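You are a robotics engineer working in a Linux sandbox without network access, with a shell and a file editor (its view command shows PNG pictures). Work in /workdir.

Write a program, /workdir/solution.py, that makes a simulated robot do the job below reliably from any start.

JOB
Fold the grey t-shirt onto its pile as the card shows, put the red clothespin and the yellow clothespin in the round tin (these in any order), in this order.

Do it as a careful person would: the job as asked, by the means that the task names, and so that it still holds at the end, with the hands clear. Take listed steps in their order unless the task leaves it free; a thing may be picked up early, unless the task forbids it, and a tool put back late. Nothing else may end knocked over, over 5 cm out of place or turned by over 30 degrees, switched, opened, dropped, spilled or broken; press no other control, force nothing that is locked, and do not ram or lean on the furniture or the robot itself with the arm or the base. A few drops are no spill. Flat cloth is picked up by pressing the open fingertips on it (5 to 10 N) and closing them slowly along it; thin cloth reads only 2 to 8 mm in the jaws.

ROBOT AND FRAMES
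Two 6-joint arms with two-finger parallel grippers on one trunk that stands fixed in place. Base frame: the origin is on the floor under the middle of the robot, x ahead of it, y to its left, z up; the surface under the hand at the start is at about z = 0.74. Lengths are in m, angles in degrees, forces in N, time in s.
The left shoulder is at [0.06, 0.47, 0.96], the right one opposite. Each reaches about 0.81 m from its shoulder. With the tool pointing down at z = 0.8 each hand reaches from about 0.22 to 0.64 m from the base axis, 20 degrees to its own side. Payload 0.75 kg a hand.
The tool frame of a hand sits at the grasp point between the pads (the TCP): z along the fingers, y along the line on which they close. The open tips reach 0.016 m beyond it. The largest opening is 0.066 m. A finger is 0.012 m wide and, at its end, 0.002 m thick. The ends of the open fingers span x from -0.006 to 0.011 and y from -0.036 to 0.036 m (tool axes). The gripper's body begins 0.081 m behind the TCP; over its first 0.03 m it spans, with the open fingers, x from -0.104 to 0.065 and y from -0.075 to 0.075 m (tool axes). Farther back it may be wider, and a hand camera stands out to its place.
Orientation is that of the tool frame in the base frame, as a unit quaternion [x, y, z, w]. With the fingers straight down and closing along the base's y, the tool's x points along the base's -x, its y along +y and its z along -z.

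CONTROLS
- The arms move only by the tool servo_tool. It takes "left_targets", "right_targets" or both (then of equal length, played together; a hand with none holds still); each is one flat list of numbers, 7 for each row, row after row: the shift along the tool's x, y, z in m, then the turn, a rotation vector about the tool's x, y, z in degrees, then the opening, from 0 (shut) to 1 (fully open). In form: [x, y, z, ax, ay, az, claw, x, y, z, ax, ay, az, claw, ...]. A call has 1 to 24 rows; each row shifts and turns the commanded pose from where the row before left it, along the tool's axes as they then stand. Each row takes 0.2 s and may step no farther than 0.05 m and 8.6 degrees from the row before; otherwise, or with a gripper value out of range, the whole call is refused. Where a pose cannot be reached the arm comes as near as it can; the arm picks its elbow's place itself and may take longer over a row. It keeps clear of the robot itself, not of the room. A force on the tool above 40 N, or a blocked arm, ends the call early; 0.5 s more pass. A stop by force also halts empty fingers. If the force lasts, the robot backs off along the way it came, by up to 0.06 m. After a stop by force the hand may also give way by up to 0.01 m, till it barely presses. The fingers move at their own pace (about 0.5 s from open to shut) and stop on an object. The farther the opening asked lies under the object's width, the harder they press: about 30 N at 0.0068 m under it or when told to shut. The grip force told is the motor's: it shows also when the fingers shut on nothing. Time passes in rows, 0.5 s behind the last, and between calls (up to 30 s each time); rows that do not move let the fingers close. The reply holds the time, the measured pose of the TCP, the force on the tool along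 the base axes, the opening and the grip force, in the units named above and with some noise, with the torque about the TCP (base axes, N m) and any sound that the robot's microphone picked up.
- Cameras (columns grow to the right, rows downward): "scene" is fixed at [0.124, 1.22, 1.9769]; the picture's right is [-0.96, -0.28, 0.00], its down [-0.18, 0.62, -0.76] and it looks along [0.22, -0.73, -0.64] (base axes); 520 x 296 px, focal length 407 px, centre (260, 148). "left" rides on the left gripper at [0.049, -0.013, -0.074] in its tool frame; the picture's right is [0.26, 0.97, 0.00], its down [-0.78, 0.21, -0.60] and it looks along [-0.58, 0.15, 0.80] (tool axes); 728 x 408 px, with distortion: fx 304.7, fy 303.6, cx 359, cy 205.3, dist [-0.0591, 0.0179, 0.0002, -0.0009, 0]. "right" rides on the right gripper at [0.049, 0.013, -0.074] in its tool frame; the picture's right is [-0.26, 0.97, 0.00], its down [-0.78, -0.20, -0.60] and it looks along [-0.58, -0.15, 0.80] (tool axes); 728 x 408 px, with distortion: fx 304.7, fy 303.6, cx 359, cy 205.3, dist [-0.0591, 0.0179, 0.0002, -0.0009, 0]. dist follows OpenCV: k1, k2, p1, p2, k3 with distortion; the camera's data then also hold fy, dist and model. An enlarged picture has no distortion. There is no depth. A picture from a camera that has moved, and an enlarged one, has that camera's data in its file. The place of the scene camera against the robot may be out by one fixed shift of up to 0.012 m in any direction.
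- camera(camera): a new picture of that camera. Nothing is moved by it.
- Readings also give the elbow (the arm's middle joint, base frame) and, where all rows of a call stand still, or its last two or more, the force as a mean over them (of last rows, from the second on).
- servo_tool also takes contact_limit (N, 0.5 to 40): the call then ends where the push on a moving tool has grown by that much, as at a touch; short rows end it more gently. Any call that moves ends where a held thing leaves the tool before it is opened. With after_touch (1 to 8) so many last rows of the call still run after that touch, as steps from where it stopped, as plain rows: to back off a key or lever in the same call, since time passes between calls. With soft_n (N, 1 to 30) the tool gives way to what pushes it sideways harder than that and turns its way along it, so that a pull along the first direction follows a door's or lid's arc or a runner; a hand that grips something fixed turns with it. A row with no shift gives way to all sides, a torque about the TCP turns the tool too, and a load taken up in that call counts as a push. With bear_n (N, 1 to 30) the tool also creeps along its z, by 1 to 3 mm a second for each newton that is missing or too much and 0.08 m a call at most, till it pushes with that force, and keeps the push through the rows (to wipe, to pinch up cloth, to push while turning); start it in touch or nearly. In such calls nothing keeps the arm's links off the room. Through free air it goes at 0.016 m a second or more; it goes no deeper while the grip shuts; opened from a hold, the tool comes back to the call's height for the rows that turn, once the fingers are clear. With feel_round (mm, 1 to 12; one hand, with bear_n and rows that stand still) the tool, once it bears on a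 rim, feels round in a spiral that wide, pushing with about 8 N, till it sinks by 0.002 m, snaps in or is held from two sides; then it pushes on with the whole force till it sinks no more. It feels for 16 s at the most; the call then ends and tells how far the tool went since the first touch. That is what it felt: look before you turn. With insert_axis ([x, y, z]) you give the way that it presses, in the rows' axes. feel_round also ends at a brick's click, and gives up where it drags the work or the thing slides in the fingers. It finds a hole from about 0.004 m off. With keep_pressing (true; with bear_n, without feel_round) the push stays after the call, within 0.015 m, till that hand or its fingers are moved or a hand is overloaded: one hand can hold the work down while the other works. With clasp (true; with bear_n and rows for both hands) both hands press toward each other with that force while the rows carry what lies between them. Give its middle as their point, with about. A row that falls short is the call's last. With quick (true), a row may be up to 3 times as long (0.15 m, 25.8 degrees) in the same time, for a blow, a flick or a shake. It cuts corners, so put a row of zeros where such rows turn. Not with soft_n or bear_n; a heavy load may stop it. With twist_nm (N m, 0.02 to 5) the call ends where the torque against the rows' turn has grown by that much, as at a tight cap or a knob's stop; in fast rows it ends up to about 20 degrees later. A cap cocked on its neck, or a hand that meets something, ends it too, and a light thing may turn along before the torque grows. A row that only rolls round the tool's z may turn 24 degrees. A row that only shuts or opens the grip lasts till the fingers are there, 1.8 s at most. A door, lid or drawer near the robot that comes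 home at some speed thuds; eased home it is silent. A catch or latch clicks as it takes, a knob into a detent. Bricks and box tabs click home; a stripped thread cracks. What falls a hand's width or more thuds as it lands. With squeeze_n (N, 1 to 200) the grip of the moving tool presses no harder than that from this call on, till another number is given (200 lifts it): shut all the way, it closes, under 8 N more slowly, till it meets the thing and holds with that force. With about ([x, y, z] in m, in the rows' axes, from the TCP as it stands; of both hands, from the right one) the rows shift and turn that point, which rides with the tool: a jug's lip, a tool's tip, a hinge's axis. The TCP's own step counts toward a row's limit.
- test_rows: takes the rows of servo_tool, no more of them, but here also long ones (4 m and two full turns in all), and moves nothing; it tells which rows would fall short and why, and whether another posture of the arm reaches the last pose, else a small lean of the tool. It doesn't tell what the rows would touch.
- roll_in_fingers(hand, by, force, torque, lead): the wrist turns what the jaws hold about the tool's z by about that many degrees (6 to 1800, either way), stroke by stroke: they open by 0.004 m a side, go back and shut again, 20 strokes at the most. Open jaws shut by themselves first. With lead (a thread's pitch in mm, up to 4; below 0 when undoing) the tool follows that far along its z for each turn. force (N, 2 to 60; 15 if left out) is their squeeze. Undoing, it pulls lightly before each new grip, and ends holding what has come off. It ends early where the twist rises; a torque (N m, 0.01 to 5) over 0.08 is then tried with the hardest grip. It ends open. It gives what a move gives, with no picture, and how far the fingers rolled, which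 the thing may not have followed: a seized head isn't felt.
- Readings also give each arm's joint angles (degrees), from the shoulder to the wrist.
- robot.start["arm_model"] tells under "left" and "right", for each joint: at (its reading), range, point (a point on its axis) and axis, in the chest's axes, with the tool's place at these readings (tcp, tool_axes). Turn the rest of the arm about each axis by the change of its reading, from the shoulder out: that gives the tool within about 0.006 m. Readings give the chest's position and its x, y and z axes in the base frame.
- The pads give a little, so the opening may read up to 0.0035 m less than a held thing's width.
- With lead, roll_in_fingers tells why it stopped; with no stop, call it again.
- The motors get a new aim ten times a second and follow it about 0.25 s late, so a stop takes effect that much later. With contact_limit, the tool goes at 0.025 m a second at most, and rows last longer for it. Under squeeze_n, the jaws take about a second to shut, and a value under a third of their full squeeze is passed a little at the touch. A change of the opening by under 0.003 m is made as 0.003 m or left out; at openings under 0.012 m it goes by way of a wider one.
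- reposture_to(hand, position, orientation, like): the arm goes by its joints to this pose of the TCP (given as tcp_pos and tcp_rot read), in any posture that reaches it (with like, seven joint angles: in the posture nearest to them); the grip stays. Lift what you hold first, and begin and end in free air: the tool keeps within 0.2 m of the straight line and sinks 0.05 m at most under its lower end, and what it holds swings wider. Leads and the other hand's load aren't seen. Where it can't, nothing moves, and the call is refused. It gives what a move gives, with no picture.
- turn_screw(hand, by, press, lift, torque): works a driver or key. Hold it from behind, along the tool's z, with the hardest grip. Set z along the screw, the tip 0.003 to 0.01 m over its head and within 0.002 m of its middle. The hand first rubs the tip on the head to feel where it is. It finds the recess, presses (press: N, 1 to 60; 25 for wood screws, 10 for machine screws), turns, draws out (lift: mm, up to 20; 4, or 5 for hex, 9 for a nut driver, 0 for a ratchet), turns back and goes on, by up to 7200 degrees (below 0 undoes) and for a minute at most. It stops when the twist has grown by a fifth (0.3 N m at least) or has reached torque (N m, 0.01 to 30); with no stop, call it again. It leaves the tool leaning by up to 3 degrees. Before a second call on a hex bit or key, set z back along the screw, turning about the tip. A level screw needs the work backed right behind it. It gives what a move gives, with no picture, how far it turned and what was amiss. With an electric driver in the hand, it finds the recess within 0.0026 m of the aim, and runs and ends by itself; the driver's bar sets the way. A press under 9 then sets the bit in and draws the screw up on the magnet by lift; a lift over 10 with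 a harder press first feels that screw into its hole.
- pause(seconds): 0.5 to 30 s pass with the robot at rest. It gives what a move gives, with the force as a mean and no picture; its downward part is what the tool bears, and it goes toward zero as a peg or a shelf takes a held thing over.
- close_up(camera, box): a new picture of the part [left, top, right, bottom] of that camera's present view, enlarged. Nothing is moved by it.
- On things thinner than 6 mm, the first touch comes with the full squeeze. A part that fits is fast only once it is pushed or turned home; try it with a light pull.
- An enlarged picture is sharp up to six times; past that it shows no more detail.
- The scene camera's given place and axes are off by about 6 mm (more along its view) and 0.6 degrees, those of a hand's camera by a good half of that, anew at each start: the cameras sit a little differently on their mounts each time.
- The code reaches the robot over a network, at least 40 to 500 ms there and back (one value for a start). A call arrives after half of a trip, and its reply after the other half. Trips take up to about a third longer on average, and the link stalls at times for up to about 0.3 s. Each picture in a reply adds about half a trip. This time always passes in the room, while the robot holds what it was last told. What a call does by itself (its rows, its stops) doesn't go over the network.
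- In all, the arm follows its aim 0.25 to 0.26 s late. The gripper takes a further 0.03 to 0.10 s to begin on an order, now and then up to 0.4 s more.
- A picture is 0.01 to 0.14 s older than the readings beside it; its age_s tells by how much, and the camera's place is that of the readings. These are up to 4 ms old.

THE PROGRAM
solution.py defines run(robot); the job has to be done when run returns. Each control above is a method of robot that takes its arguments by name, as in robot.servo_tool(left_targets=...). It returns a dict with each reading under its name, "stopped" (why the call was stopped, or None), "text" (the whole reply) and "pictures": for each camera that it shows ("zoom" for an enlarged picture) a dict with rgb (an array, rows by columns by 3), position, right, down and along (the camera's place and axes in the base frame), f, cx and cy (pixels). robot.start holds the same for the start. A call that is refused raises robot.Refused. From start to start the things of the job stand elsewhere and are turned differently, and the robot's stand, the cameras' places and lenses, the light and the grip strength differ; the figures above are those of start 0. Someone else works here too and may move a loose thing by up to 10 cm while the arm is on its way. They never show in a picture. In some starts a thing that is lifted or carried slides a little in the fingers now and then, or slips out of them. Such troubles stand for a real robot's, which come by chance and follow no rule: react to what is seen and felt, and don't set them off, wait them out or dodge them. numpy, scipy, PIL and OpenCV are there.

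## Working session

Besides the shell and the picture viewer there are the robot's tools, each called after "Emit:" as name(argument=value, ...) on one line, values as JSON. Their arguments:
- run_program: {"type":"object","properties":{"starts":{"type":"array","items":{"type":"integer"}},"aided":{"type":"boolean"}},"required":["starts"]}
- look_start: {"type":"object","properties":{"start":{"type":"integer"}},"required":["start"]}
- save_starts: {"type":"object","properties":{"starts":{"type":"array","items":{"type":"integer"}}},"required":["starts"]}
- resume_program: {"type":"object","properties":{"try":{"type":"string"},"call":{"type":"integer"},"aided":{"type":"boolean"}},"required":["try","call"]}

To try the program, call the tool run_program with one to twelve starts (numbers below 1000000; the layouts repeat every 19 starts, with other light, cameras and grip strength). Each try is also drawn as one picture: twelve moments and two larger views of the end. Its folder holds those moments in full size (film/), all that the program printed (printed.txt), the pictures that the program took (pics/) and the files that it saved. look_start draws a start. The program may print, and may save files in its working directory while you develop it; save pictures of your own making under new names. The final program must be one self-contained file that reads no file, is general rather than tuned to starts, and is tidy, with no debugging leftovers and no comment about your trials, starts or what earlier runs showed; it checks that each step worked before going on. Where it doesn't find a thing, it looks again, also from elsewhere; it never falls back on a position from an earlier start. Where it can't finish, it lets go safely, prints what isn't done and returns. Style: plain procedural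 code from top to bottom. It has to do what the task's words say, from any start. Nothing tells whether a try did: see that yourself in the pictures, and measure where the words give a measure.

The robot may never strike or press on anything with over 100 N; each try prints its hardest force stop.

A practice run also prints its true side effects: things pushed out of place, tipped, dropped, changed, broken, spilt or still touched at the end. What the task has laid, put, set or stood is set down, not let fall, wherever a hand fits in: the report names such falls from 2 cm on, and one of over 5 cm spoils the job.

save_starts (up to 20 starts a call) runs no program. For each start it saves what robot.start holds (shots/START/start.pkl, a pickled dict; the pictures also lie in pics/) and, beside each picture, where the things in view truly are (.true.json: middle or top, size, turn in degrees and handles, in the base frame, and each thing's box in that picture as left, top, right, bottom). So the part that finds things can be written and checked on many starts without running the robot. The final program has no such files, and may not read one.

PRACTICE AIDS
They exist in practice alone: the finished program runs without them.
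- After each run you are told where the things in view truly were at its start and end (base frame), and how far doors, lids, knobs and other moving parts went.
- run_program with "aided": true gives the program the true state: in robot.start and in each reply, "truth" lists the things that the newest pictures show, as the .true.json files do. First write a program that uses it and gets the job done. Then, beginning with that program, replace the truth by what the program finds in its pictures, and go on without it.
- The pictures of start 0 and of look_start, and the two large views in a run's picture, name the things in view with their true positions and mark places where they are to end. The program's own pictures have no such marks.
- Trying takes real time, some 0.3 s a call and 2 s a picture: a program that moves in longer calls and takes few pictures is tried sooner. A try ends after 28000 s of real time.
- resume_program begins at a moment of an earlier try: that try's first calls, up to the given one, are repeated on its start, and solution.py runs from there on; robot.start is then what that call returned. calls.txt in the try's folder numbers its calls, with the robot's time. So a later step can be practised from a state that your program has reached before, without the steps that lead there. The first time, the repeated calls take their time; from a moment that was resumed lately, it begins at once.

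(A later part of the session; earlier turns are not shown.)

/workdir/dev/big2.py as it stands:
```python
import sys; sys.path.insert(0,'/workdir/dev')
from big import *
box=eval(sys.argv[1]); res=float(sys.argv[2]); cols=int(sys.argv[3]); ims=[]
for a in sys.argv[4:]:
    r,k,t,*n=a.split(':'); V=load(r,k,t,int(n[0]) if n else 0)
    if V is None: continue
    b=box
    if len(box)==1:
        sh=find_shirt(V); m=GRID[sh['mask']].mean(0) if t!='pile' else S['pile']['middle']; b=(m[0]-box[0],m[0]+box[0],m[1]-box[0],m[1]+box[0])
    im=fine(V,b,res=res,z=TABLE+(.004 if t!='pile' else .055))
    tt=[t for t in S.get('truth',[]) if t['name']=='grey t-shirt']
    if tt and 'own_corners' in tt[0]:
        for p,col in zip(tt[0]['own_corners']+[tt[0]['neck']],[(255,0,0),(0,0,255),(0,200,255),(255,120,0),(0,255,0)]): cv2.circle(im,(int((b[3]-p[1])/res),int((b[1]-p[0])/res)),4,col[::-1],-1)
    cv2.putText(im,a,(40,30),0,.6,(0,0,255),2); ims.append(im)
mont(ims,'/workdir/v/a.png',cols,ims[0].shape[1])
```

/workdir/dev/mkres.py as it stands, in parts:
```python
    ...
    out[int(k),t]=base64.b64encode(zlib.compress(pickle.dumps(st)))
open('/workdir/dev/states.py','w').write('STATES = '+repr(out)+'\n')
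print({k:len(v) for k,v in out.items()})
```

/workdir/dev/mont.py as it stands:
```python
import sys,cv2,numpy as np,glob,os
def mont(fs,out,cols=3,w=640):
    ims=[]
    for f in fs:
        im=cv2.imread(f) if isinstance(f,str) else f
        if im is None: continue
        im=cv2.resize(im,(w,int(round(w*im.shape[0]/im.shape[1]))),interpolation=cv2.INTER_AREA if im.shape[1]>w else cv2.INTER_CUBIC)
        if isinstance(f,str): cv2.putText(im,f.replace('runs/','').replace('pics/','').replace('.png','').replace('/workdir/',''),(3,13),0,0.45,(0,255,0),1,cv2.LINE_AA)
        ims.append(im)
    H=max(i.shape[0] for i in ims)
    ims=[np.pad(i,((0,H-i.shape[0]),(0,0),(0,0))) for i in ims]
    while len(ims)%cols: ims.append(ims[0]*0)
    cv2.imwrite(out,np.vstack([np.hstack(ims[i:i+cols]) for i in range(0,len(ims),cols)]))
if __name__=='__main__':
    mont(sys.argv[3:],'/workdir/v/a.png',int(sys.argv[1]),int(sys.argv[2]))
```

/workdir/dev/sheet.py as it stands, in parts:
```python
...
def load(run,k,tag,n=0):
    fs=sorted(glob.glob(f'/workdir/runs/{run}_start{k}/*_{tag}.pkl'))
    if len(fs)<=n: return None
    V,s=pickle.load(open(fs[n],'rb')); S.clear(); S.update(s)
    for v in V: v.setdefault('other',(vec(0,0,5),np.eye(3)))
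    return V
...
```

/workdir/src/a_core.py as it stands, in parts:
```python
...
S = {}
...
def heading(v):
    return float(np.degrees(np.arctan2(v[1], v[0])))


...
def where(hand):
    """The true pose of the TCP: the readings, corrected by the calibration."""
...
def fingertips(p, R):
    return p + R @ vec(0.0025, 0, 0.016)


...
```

View /workdir/v/a.png

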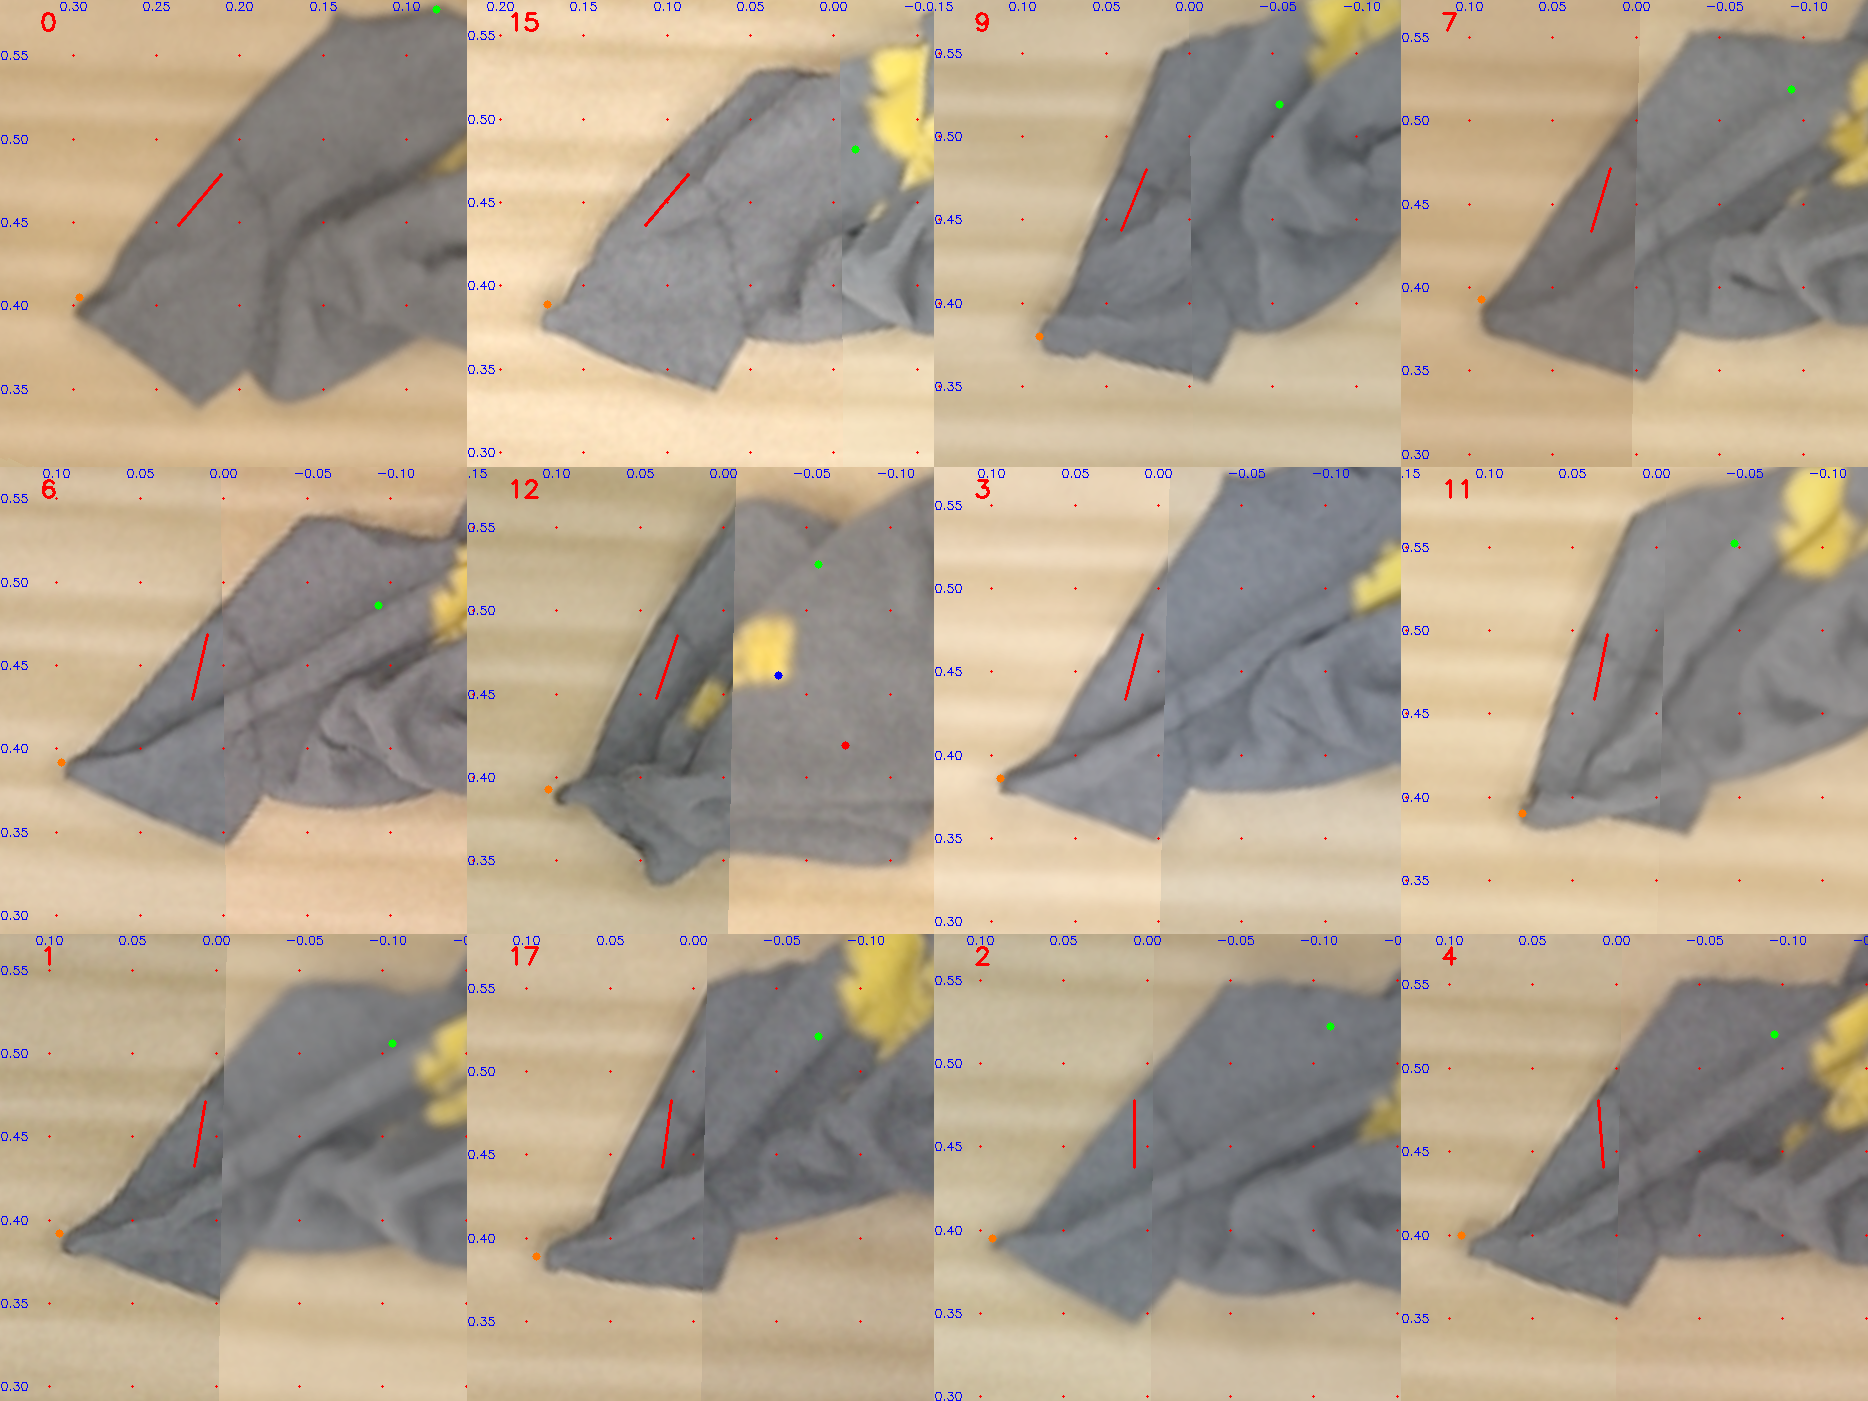

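```bash
cd /workdir; for k in 15 0 7; do echo == $k; grep -E " see | pile " runs/014_start$k/notes.txt | tail -7 | cut -c1-520; done; python - <<'E'
import pickle
V,st=pickle.load(open(sorted(__import__('glob').glob('/workdir/runs/014_start15/*_pile.pkl'))[-1],'rb'))
for t in st['truth']: print(t)
E
```

```text
== 15
#91 t=202 real=913 see {'centre': [0.37, 0.019, 0.757], 'corners': [[0.276, -0.203, 0.754], [0.558, -0.036, 0.752], [0.357, 0.27, 0.745], [0.278, 0.21, 0.766]], 'top_z': 0.803, 'own_corners': [[0.558, -0.036, 0.752], [0.285, -0.197, 0.742], [0.32, -0.128, 0.783], [0.357, 0.27, 0.745]], 'lies_open': 0.36, 'neck': [0.409, 0.122, 0.775]}
#101 t=235 real=1228 see {'centre': [0.408, 0.095, 0.747], 'corners': [[0.565, -0.162, 0.742], [0.648, 0.224, 0.743], [0.297, 0.275, 0.742], [0.272, -0.147, 0.742]], 'top_z': 0.79, 'own_corners': [[0.307, -0.141, 0.757], [0.565, -0.159, 0.752], [0.64, 0.231, 0.744], [0.365, 0.218, 0.746]], 'lies_open': 0.77, 'neck': [0.358, 0.275, 0.742]}
#112 t=265 real=1458 see {'centre': [0.41, 0.085, 0.744], 'corners': [[0.538, -0.181, 0.742], [0.651, 0.192, 0.742], [0.285, 0.296, 0.754], [0.274, -0.17, 0.752]], 'top_z': 0.762, 'own_corners': [[0.538, -0.181, 0.742], [0.336, -0.162, 0.756], [0.422, 0.22, 0.75], [0.651, 0.192, 0.742]], 'lies_open': 0.78, 'neck': [0.397, 0.301, 0.742]}
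#122 t=294 real=1680 see {'centre': [0.387, 0.083, 0.746], 'corners': [[0.283, -0.171, 0.752], [0.496, -0.169, 0.752], [0.479, 0.299, 0.743], [0.293, 0.295, 0.752]], 'top_z': 0.767, 'own_corners': [[0.459, -0.177, 0.751], [0.345, -0.161, 0.756], [0.43, 0.217, 0.746], [0.34, 0.179, 0.755]], 'lies_open': 0.56, 'neck': [0.406, 0.298, 0.742]}
#131 t=324 real=1986 see {'centre': [0.392, 0.008, 0.752], 'corners': [[0.495, -0.099, 0.769], [0.491, 0.128, 0.744], [0.299, 0.126, 0.756], [0.278, -0.081, 0.756]], 'top_z': 0.792, 'own_corners': [[0.454, 0.056, 0.779], [0.337, 0.097, 0.785], [0.439, 0.049, 0.745], [0.344, 0.019, 0.755]], 'lies_open': 0.28, 'neck': [0.417, 0.13, 0.742]}
#147 t=366 real=2363 pile {'centre': [0.4, -0.564, 0.799], 'corners': [[0.512, -0.65, 0.783], [0.537, -0.512, 0.804], [0.304, -0.449, 0.806], [0.316, -0.635, 0.814]], 'top_z': 0.844, 'own_corners': [[0.503, -0.532, 0.783], [0.502, -0.619, 0.784], [0.441, -0.532, 0.802], [0.405, -0.598, 0.789]], 'lies_open': 0.25, 'neck': [0.52, -0.561, 0.788]}
#159 t=392 real=2478 pile {'centre': [0.4, -0.576, 0.795], 'corners': [[0.511, -0.674, 0.778], [0.532, -0.501, 0.783], [0.305, -0.461, 0.814], [0.303, -0.676, 0.802]], 'top_z': 0.824, 'own_corners': [[0.509, -0.514, 0.783], [0.499, -0.656, 0.784], [0.444, -0.54, 0.794], [0.406, -0.62, 0.787]], 'lies_open': 0.28, 'neck': [0.525, -0.567, 0.775]}
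== 0
#89 t=171 real=874 see {'centre': [0.356, 0.016, 0.755], 'corners': [[0.273, -0.206, 0.754], [0.535, -0.052, 0.753], [0.329, 0.281, 0.75], [0.275, 0.26, 0.753]], 'top_z': 0.811, 'own_corners': [[0.523, -0.059, 0.742], [0.295, -0.205, 0.749], [0.259, -0.126, 0.743], [0.315, 0.28, 0.741]], 'lies_open': 0.37, 'neck': [0.383, 0.093, 0.786]}
#98 t=197 real=1144 see {'centre': [0.398, 0.086, 0.747], 'corners': [[0.532, -0.182, 0.747], [0.653, 0.192, 0.743], [0.31, 0.29, 0.742], [0.264, -0.137, 0.751]], 'top_z': 0.781, 'own_corners': [[0.297, -0.125, 0.747], [0.532, -0.182, 0.747], [0.645, 0.199, 0.743], [0.346, 0.242, 0.747]], 'lies_open': 0.77, 'neck': [0.371, 0.279, 0.742]}
#109 t=227 real=1391 see {'centre': [0.407, 0.088, 0.744], 'corners': [[0.274, -0.17, 0.751], [0.547, -0.167, 0.75], [0.638, 0.207, 0.741], [0.278, 0.294, 0.752]], 'top_z': 0.761, 'own_corners': [[0.542, -0.165, 0.742], [0.335, -0.165, 0.754], [0.421, 0.216, 0.749], [0.638, 0.207, 0.741]], 'lies_open': 0.77, 'neck': [0.389, 0.304, 0.742]}
#118 t=253 real=1657 see {'centre': [0.382, 0.086, 0.746], 'corners': [[0.281, -0.167, 0.747], [0.478, -0.168, 0.755], [0.475, 0.3, 0.742], [0.286, 0.291, 0.751]], 'top_z': 0.77, 'own_corners': [[0.441, -0.159, 0.753], [0.348, -0.167, 0.752], [0.429, 0.213, 0.747], [0.35, 0.189, 0.764]], 'lies_open': 0.53, 'neck': [0.397, 0.301, 0.742]}
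#127 t=280 real=1942 see {'centre': [0.382, 0.01, 0.753], 'corners': [[0.282, -0.093, 0.756], [0.483, -0.09, 0.765], [0.479, 0.133, 0.743], [0.289, 0.125, 0.75]], 'top_z': 0.791, 'own_corners': [[0.435, 0.108, 0.77], [0.339, 0.12, 0.754], [0.431, 0.047, 0.745], [0.353, 0.027, 0.76]], 'lies_open': 0.27, 'neck': [0.4, 0.135, 0.742]}
#143 t=317 real=2468 pile {'centre': [0.417, -0.488, 0.798], 'corners': [[0.519, -0.602, 0.777], [0.549, -0.425, 0.772], [0.329, -0.382, 0.8], [0.331, -0.587, 0.802]], 'top_z': 0.831, 'own_corners': [[0.522, -0.427, 0.795], [0.517, -0.603, 0.766], [0.463, -0.449, 0.815], [0.415, -0.516, 0.787]], 'lies_open': 0.27, 'neck': [0.534, -0.504, 0.786]}
#153 t=337 real=2567 pile {'centre': [0.417, -0.49, 0.796], 'corners': [[0.517, -0.606, 0.775], [0.553, -0.427, 0.775], [0.329, -0.382, 0.8], [0.32, -0.576, 0.809]], 'top_z': 0.83, 'own_corners': [[0.521, -0.429, 0.792], [0.516, -0.606, 0.763], [0.461, -0.449, 0.796], [0.416, -0.517, 0.787]], 'lies_open': 0.27, 'neck': [0.535, -0.508, 0.783]}
== 7
#125 t=258 real=1039 see {'centre': [0.37, 0.011, 0.757], 'corners': [[0.289, -0.228, 0.755], [0.558, -0.057, 0.742], [0.366, 0.286, 0.749], [0.29, 0.247, 0.749]], 'top_z': 0.792, 'own_corners': [[0.558, -0.057, 0.742], [0.29, -0.227, 0.744], [0.407, -0.155, 0.756], [0.353, 0.286, 0.741]], 'lies_open': 0.42, 'neck': [0.42, 0.123, 0.753]}
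#135 t=284 real=1284 see {'centre': [0.412, 0.078, 0.746], 'corners': [[0.546, -0.189, 0.746], [0.668, 0.173, 0.742], [0.258, 0.254, 0.753], [0.266, -0.158, 0.742]], 'top_z': 0.775, 'own_corners': [[0.312, -0.155, 0.747], [0.546, -0.189, 0.746], [0.661, 0.181, 0.741], [0.364, 0.23, 0.745]], 'lies_open': 0.8, 'neck': [0.396, 0.284, 0.742]}
#146 t=316 real=1550 see {'centre': [0.411, 0.086, 0.744], 'corners': [[0.286, -0.175, 0.755], [0.557, -0.168, 0.742], [0.642, 0.205, 0.741], [0.282, 0.29, 0.757]], 'top_z': 0.764, 'own_corners': [[0.545, -0.167, 0.742], [0.348, -0.165, 0.751], [0.423, 0.215, 0.747], [0.642, 0.205, 0.741]], 'lies_open': 0.78, 'neck': [0.39, 0.301, 0.742]}
#155 t=338 real=1705 see {'centre': [0.388, 0.083, 0.747], 'corners': [[0.298, -0.176, 0.751], [0.493, -0.164, 0.743], [0.48, 0.296, 0.748], [0.296, 0.289, 0.755]], 'top_z': 0.772, 'own_corners': [[0.44, -0.16, 0.757], [0.361, -0.165, 0.749], [0.436, 0.212, 0.745], [0.36, 0.182, 0.763]], 'lies_open': 0.53, 'neck': [0.404, 0.297, 0.742]}
#165 t=366 real=1988 see {'centre': [0.387, 0.007, 0.753], 'corners': [[0.288, -0.099, 0.752], [0.485, -0.099, 0.763], [0.485, 0.13, 0.749], [0.299, 0.124, 0.755]], 'top_z': 0.797, 'own_corners': [[0.432, 0.095, 0.768], [0.346, 0.088, 0.778], [0.439, 0.046, 0.745], [0.352, 0.018, 0.765]], 'lies_open': 0.27, 'neck': [0.408, 0.133, 0.742]}
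#181 t=408 real=2474 pile {'centre': [0.445, -0.605, 0.798], 'corners': [[0.363, -0.707, 0.818], [0.564, -0.693, 0.791], [0.572, -0.529, 0.778], [0.332, -0.514, 0.804]], 'top_z': 0.831, 'own_corners': [[0.542, -0.548, 0.79], [0.56, -0.683, 0.789], [0.485, -0.563, 0.815], [0.451, -0.633, 0.786]], 'lies_open': 0.26, 'neck': [0.551, -0.599, 0.783]}
#193 t=432 real=2570 pile {'centre': [0.444, -0.586, 0.794], 'corners': [[0.373, -0.701, 0.807], [0.567, -0.695, 0.788], [0.555, -0.474, 0.78], [0.318, -0.514, 0.797]], 'top_z': 0.828, 'own_corners': [[0.53, -0.498, 0.788], [0.569, -0.684, 0.79], [0.477, -0.526, 0.798], [0.458, -0.621, 0.786]], 'lies_open': 0.29, 'neck': [0.561, -0.549, 0.783]}
{'name': 'grey t-shirt', 'centre': [0.4, -0.576, 0.795], 'corners': [[0.511, -0.674, 0.778], [0.532, -0.501, 0.783], [0.305, -0.461, 0.814], [0.303, -0.676, 0.802]], 'top_z': 0.824, 'own_corners': [[0.509, -0.514, 0.783], [0.499, -0.656, 0.784], [0.444, -0.54, 0.794], [0.406, -0.62, 0.787]], 'lies_open': 0.28, 'neck': [0.525, -0.567, 0.775]}
{'name': 'red clothespin', 'centre': [0.489, 0.444, 0.745], 'size': [0.072, 0.017, 0.011], 'yaw': -177.0, 'tilt': 0, 'foot_top_z': [0.74, 0.751]}
{'name': 'tin', 'top': [0.663, 0.425, 0.744], 'size': [0.074, 0.074], 'yaw': -70.0}
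{'name': 'yellow clothespin', 'centre': [0.382, 0.444, 0.745], 'size': [0.072, 0.017, 0.011], 'yaw': -157.0, 'tilt': 0, 'foot_top_z': [0.74, 0.751]}
{'name': 'folded grey t-shirt', 'centre': [0.397, -0.569, 0.771], 'size': [0.215, 0.244, 0.021], 'yaw': -98.0, 'tilt': 0, 'foot_top_z': [0.761, 0.781]}
{'name': 'folded grey t-shirt', 'centre': [0.395, -0.572, 0.75], 'size': [0.215, 0.244, 0.021], 'yaw': -101.0, 'tilt': 0, 'foot_top_z': [0.738, 0.762]}
```

```bash
cd /workdir; python dev/big2.py "(0.17,)" 0.0007 4 014:15:see:-1 014:15:pile:0 014:15:pile:1 014:0:see:-1 014:0:pile:0 014:0:pile:1 014:7:pile:0 014:7:pile:1; ls runs/014_start15
```

```text
030_see.pkl
067_see.pkl
074_see.pkl
080_hang.jpg
082_see.pkl
085_hang.jpg
087_hang.jpg
091_see.pkl
095_hang.jpg
101_see.pkl
106_hang.jpg
108_release.jpg
112_see.pkl
113_flat.jpg
118_release.jpg
122_see.pkl
123_flat.jpg
127_release.jpg
131_see.pkl
132_flat.jpg
137_hang.jpg
139_release.jpg
147_pile.pkl
148_pile.jpg
159_pile.pkl
160_pile.jpg
calls.txt
film
film.png
log.pkl
notes.txt
pics
printed.txt
solution.py
```

View /workdir/v/a.png

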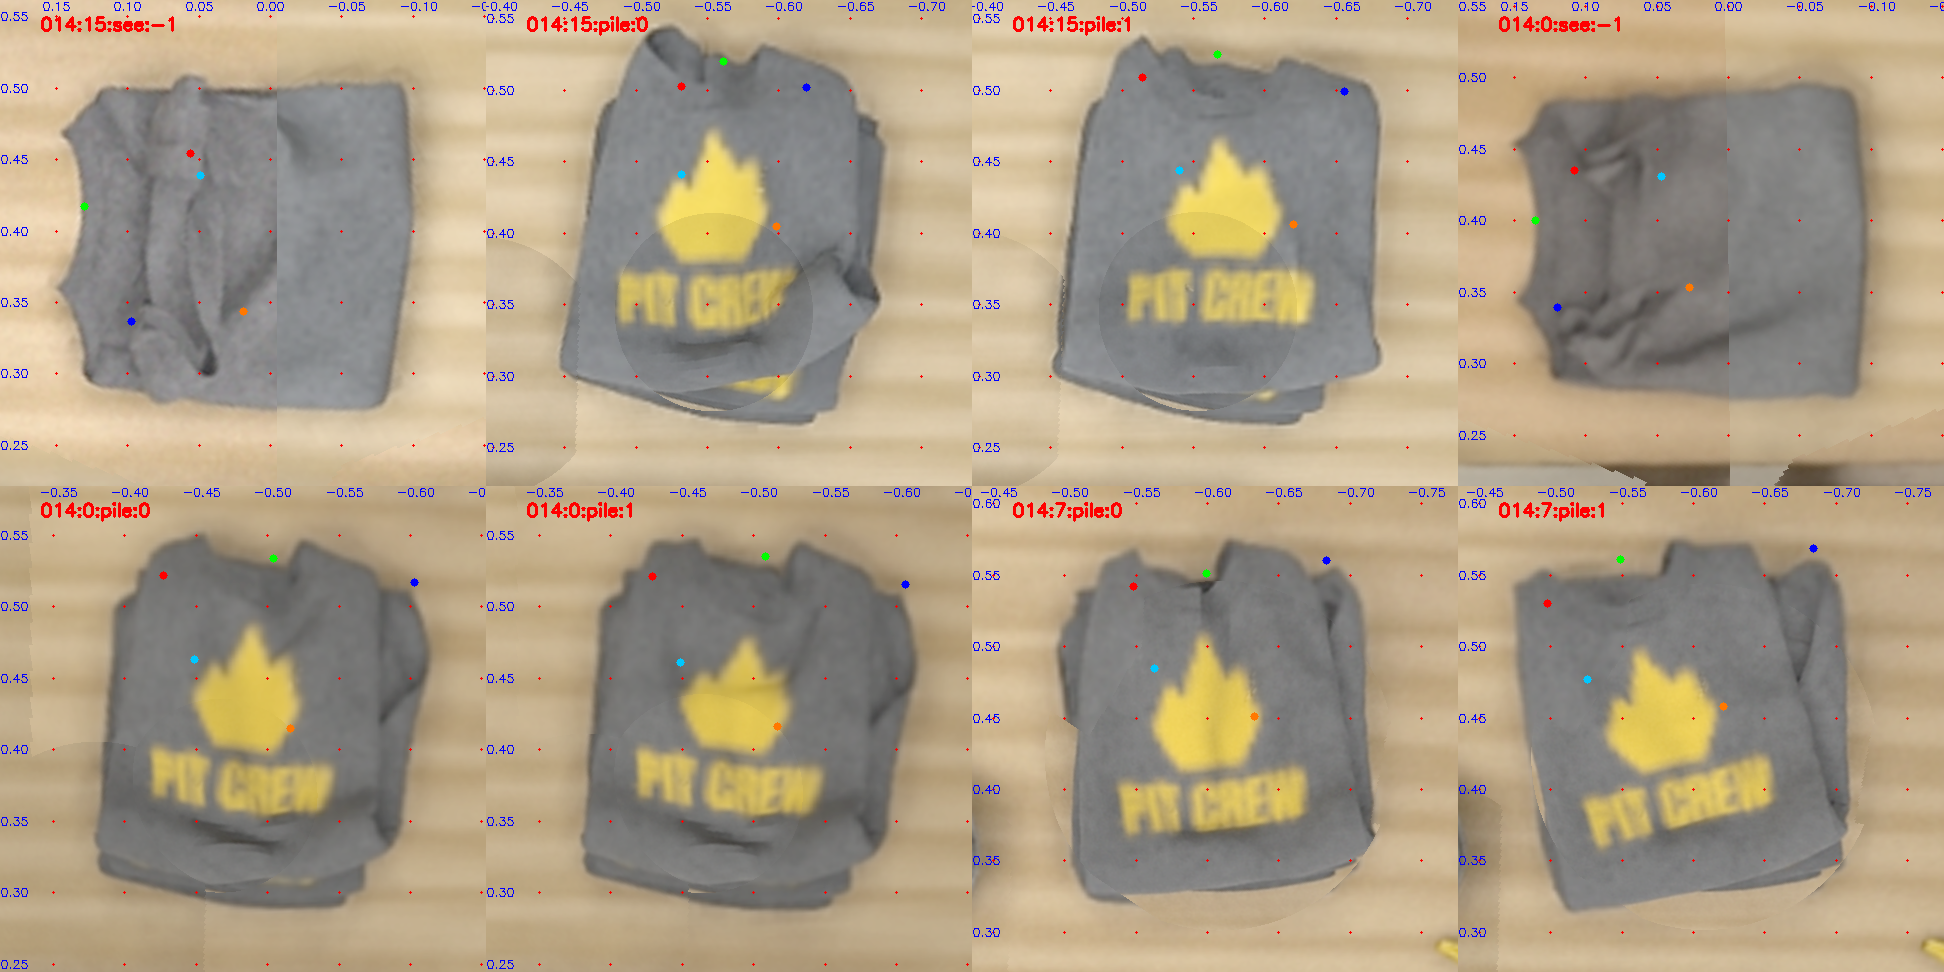

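```bash
cd /workdir; fs=""; for k in 15 0 7; do fs="$fs $(ls runs/014_start$k/*_flat.jpg | tail -1) $(ls runs/014_start$k/*_hang.jpg | tail -1) $(ls runs/014_start$k/*_release.jpg | tail -1) $(ls runs/014_start$k/*_pile.jpg)"; done; python dev/mont.py 5 400 $fs
```

```text
(no output)
```

View /workdir/v/a.png

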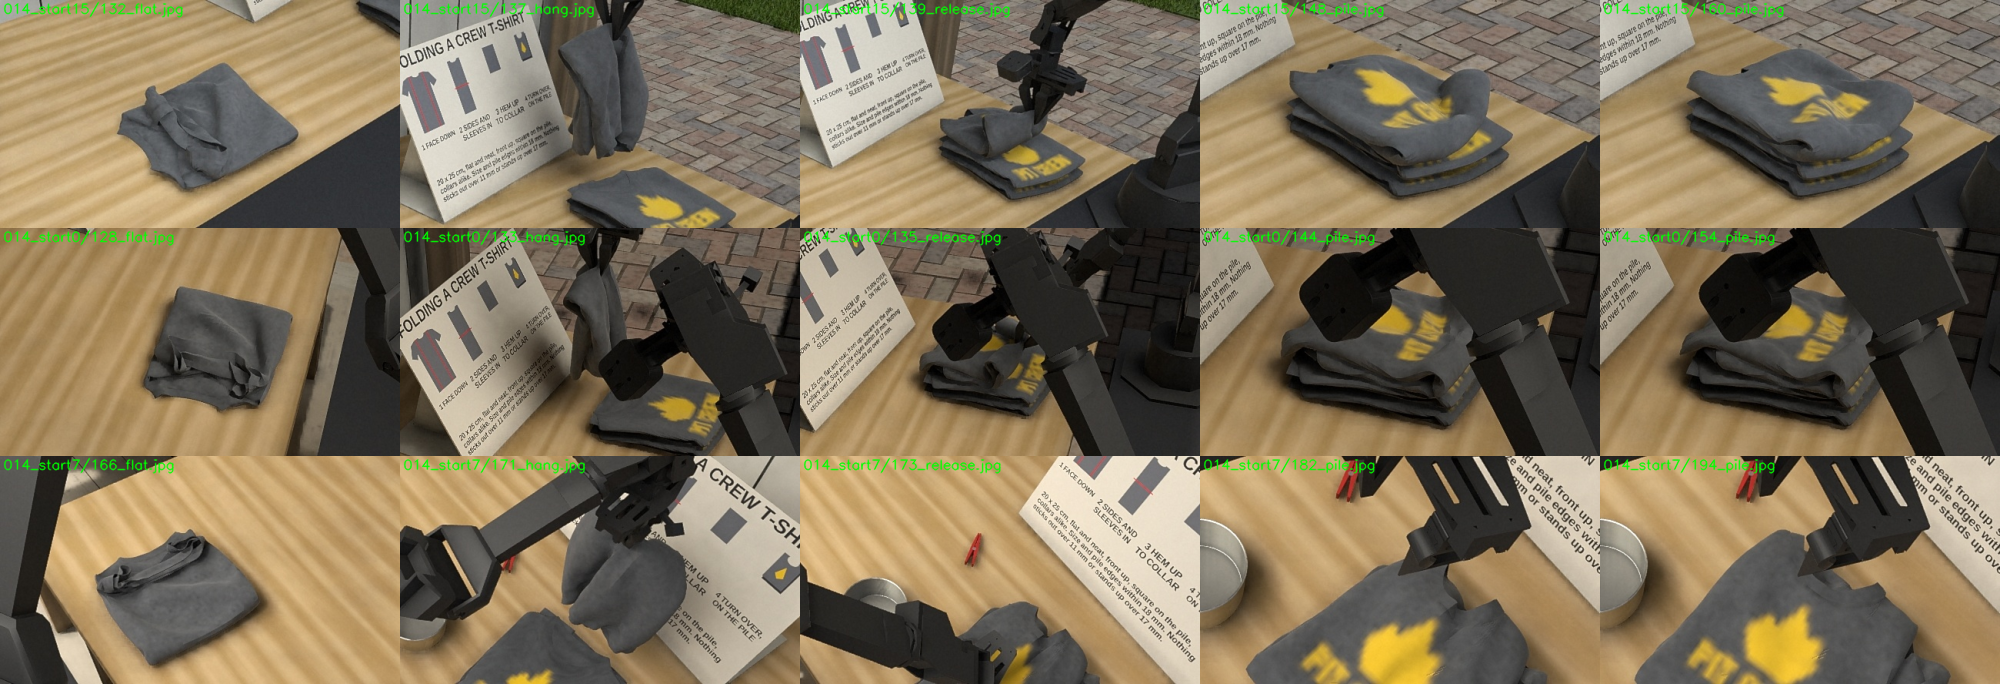

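```bash
cd /workdir; fs=""; for k in 15 1 12; do fs="$fs $(ls runs/014_start$k/*_hang.jpg | tail -1) $(ls runs/014_start$k/*_release.jpg | tail -1)"; done; for k in 6; do fs="$fs $(ls runs/013_start$k/*_hang.jpg | tail -1) $(ls runs/013_start$k/*_release.jpg | tail -1)"; done; python - $fs <<'E'
import sys,cv2,numpy as np
sys.path.insert(0,'/workdir/dev')
from mont import mont
ims=[]
for f in sys.argv[1:]:
    im=cv2.imread(f); print(f,im.shape); H,W=im.shape[:2]
    im=(255*(im/255)**0.65).astype(np.uint8)
    im=im[:, W//2-H//2:W//2+H//2].copy(); cv2.putText(im,f[5:],(3,13),0,.45,(0,255,0),1); ims.append(im)
mont(ims,'/workdir/v/a.png',4,490)
E
```

```text
runs/014_start15/137_hang.jpg (296, 520, 3)
runs/014_start15/139_release.jpg (296, 520, 3)
runs/014_start1/178_hang.jpg (296, 520, 3)
runs/014_start1/182_release.jpg (296, 520, 3)
runs/014_start12/220_hang.jpg (296, 520, 3)
runs/014_start12/224_release.jpg (296, 520, 3)
runs/013_start6/182_hang.jpg (296, 520, 3)
runs/013_start6/184_release.jpg (296, 520, 3)
```

View /workdir/v/a.png

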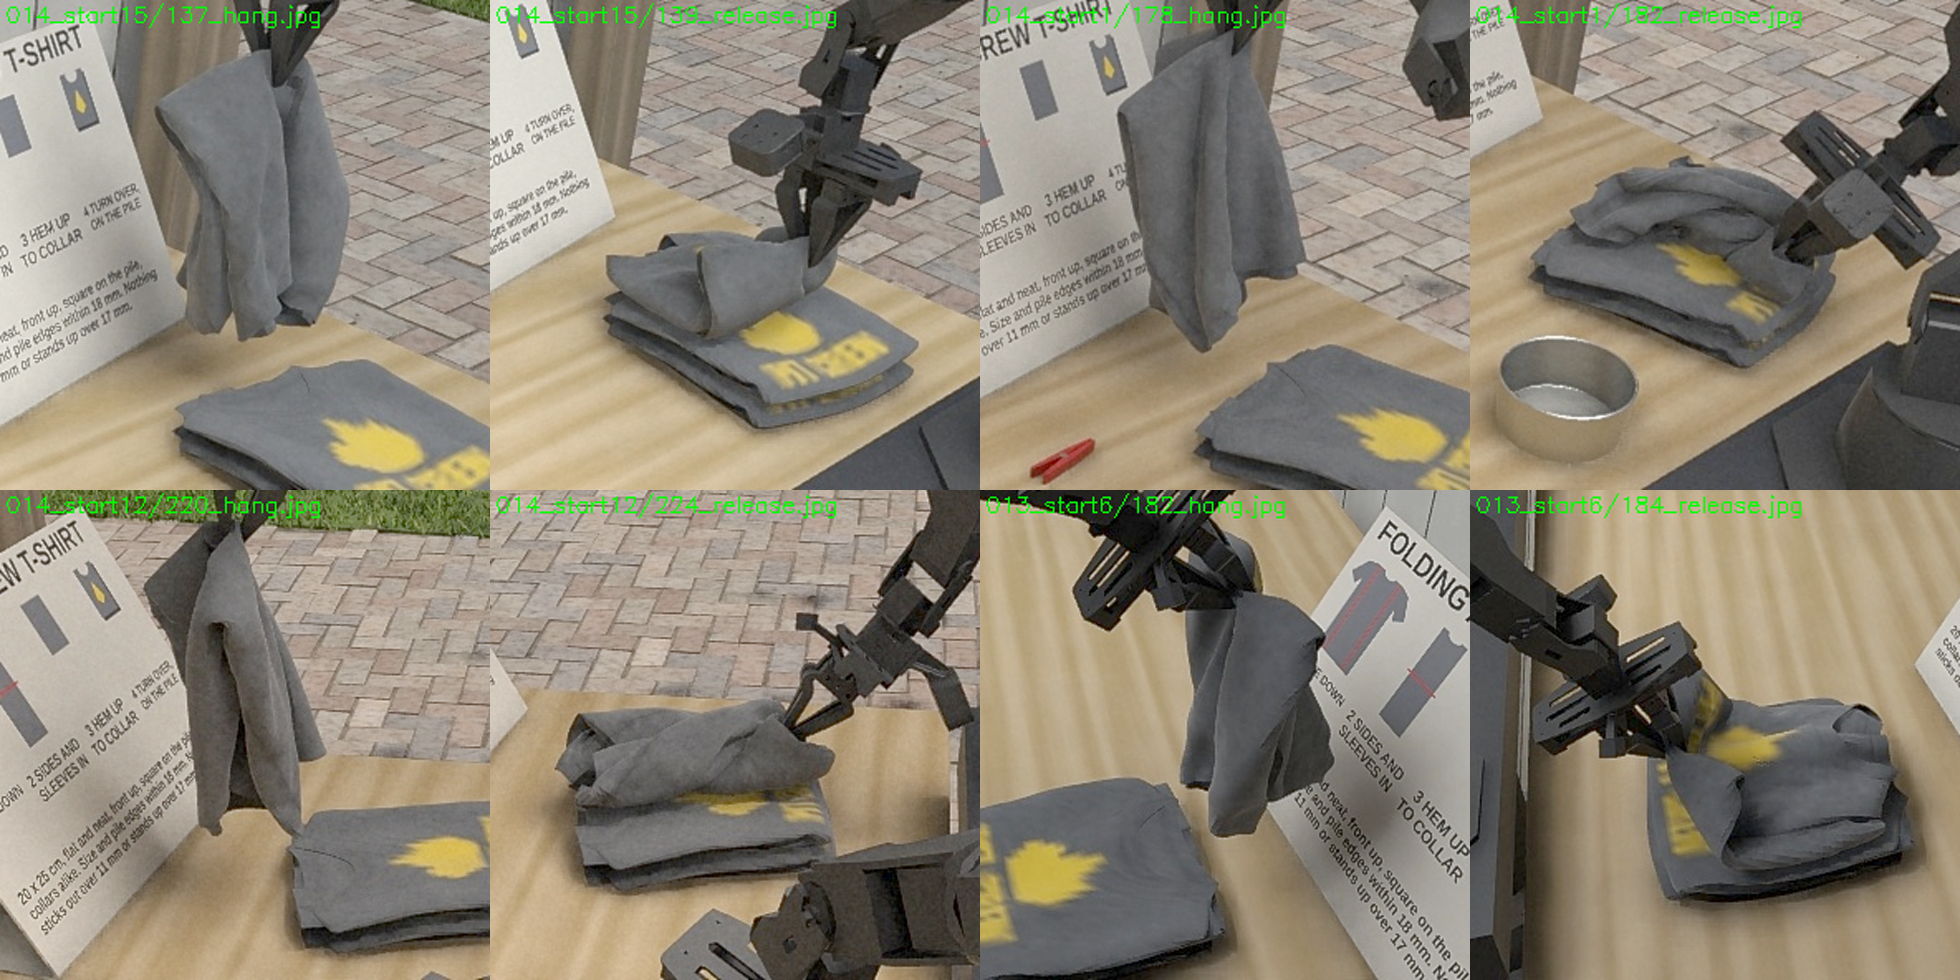

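```bash
cd /workdir; cat > /tmp/p2.py <<'E'
import sys,pickle,glob; sys.path.insert(0,'/workdir/dev')
from big import *
for k in ('15','7','0'):
    load('014',k,'pile',0); t0=[t for t in S['truth'] if 'folded' in t['name']]
    fs=sorted(glob.glob(f'/workdir/runs/014_start{k}/*_pile.pkl')); a,b=[int(os.path.basename(f)[:3]) for f in fs]
    load('014',k,'pile',1); t1=[t for t in S['truth'] if 'folded' in t['name']]
    V,st=pickle.load(open(sorted(glob.glob(f'/workdir/runs/014_start{k}/*_see.pkl'))[0],'rb'))
    LOG=pickle.load(open(f'/workdir/runs/014_start{k}/log.pkl','rb'))
    first=[t for l in LOG for t in (l[2].get('truth') or []) if 'folded' in t['name']][:2]
    print(k,'pile',S['pile']['middle'].round(3),round(heading(S['pile']['collar']),1))
    for T in (first,t0,t1): print('   ',[(t['centre'],t['yaw']) for t in T])
    for i in range(a-12,b):
        n,arg,r,dt=LOG[i]
        if n=='servo_tool' and 'right_targets' in arg:
            S['reply']=r; print('  ',i+1,len(arg['right_targets'])//7,fingertips(*where('right')).round(3),r['right_force'],r['right_opening'],round(dt))
E
python /tmp/p2.py
```

```text
15 pile [ 0.393 -0.565] -5.9
    [([0.397, -0.569, 0.771], -98.0), ([0.395, -0.572, 0.75], -101.0)]
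    [([0.397, -0.569, 0.771], -98.0), ([0.395, -0.572, 0.75], -101.0)]
    [([0.397, -0.569, 0.771], -98.0), ([0.395, -0.572, 0.75], -101.0)]
   136 16 [ 0.548 -0.583  1.019] [-12.9, 2.5, -4.6] 0.0077 69
   138 11 [ 0.358 -0.557  0.855] [11.1, -3.3, -3.4] 0.0077 53
   140 6 [ 0.354 -0.559  0.971] [1.9, -0.6, -5.5] 0.0264 41
   141 14 [ 0.324 -0.509  1.164] [0.4, 0.5, -6.7] 0.048 10
   142 13 [ 0.299 -0.471  1.322] [-2.6, 4.1, -14.0] 0.0642 4
   144 12 [ 0.298 -0.478  1.477] [-2.7, -0.2, -18.0] 0.0642 4
   146 23 [ 0.347 -0.555  1.084] [1.4, -0.5, 3.7] 0.0642 7
   149 8 [ 0.443 -0.548  0.826] [1.7, -0.1, 4.6] 0.0 7
   150 9 [ 0.446 -0.481  0.839] [0.5, -0.6, -8.7] 0.0 45
   151 6 [ 0.439 -0.587  0.826] [2.9, 0.6, 5.0] 0.0 5
   152 9 [ 0.431 -0.655  0.835] [-0.8, 0.5, -6.9] 0.0 32
   153 3 [ 0.432 -0.658  0.938] [0.4, 0.5, -6.3] 0.0 3
   154 16 [ 0.299 -0.471  1.321] [-1.8, 0.6, -11.7] 0.066 5
   156 12 [ 0.298 -0.478  1.474] [-1.8, 2.1, -15.6] 0.066 4
   158 23 [ 0.347 -0.554  1.085] [1.3, -0.1, 3.8] 0.066 7
7 pile [ 0.442 -0.605] 5.2
    [([0.452, -0.61, 0.771], -85.0), ([0.453, -0.603, 0.75], -87.0)]
    [([0.452, -0.61, 0.771], -85.0), ([0.453, -0.603, 0.75], -87.0)]
    [([0.452, -0.61, 0.771], -85.0), ([0.453, -0.603, 0.75], -87.0)]
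   170 16 [ 0.583 -0.593  1.025] [-3.6, 0.6, -0.8] 0.0074 71
   172 12 [ 0.383 -0.608  0.81 ] [2.7, -1.5, 2.4] 0.0074 58
   174 6 [ 0.368 -0.609  0.927] [1.1, -0.6, -6.5] 0.0264 31
   175 14 [ 0.331 -0.535  1.137] [1.8, -1.0, -5.6] 0.0475 13
   176 14 [ 0.298 -0.47   1.326] [-2.2, 0.8, -10.5] 0.0647 4
   178 12 [ 0.296 -0.476  1.476] [-2.3, 2.2, -13.4] 0.0647 4
   180 23 [ 0.395 -0.589  1.084] [-10.2, 4.2, -6.5] 0.0647 6
   183 8 [ 0.491 -0.579  0.831] [1.2, -0.3, 4.7] 0.0 3
   184 9 [ 0.477 -0.511  0.835] [1.2, 0.3, -6.5] 0.0 37
   185 6 [ 0.495 -0.62   0.828] [1.7, -1.0, 5.0] 0.0 5
   186 9 [ 0.495 -0.683  0.832] [1.2, 0.0, -7.2] 0.0 26
   187 3 [ 0.497 -0.687  0.938] [0.9, -0.3, -5.8] 0.0 4
   188 17 [ 0.301 -0.473  1.323] [-0.8, 1.3, -9.1] 0.066 5
   190 12 [ 0.297 -0.477  1.476] [-1.5, -0.8, -12.7] 0.066 3
   192 23 [ 0.395 -0.589  1.083] [-10.6, 4.6, -6.6] 0.066 6
0 pile [ 0.415 -0.483] -4.8
    [([0.418, -0.486, 0.771], -95.0), ([0.415, -0.487, 0.75], -97.0)]
    [([0.418, -0.486, 0.771], -95.0), ([0.415, -0.487, 0.75], -97.0)]
    [([0.418, -0.486, 0.771], -95.0), ([0.415, -0.487, 0.75], -97.0)]
   132 15 [ 0.552 -0.496  1.017] [-16.3, 0.5, -7.1] 0.0078 179
   134 12 [ 0.369 -0.477  0.832] [1.1, 0.1, 5.2] 0.0078 96
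   136 6 [ 0.348 -0.478  0.944] [1.0, 0.5, -5.4] 0.0261 44
   137 14 [ 0.321 -0.473  1.147] [-1.6, 1.7, -5.4] 0.0461 9
   138 14 [ 0.301 -0.471  1.324] [-2.3, 2.1, -12.2] 0.065 4
   140 12 [ 0.301 -0.48   1.475] [1.5, 0.5, 7.8] 0.065 4
   142 24 [ 0.368 -0.483  1.088] [0.6, 0.4, 3.4] 0.065 7
   145 8 [ 0.466 -0.484  0.828] [1.5, -0.7, 5.1] 0.0 3
   146 11 [ 0.456 -0.484  0.835] [0.8, -0.1, -6.2] 0.0661 72
   147 3 [ 0.46  -0.487  0.939] [1.4, 0.7, -6.6] 0.0661 4
   148 17 [ 0.301 -0.47   1.324] [-2.2, 2.6, -10.9] 0.0661 5
   150 12 [ 0.3   -0.479  1.476] [-0.6, 1.3, -13.9] 0.0661 4
   152 24 [ 0.369 -0.481  1.088] [0.0, 0.9, 2.0] 0.0661 6
```

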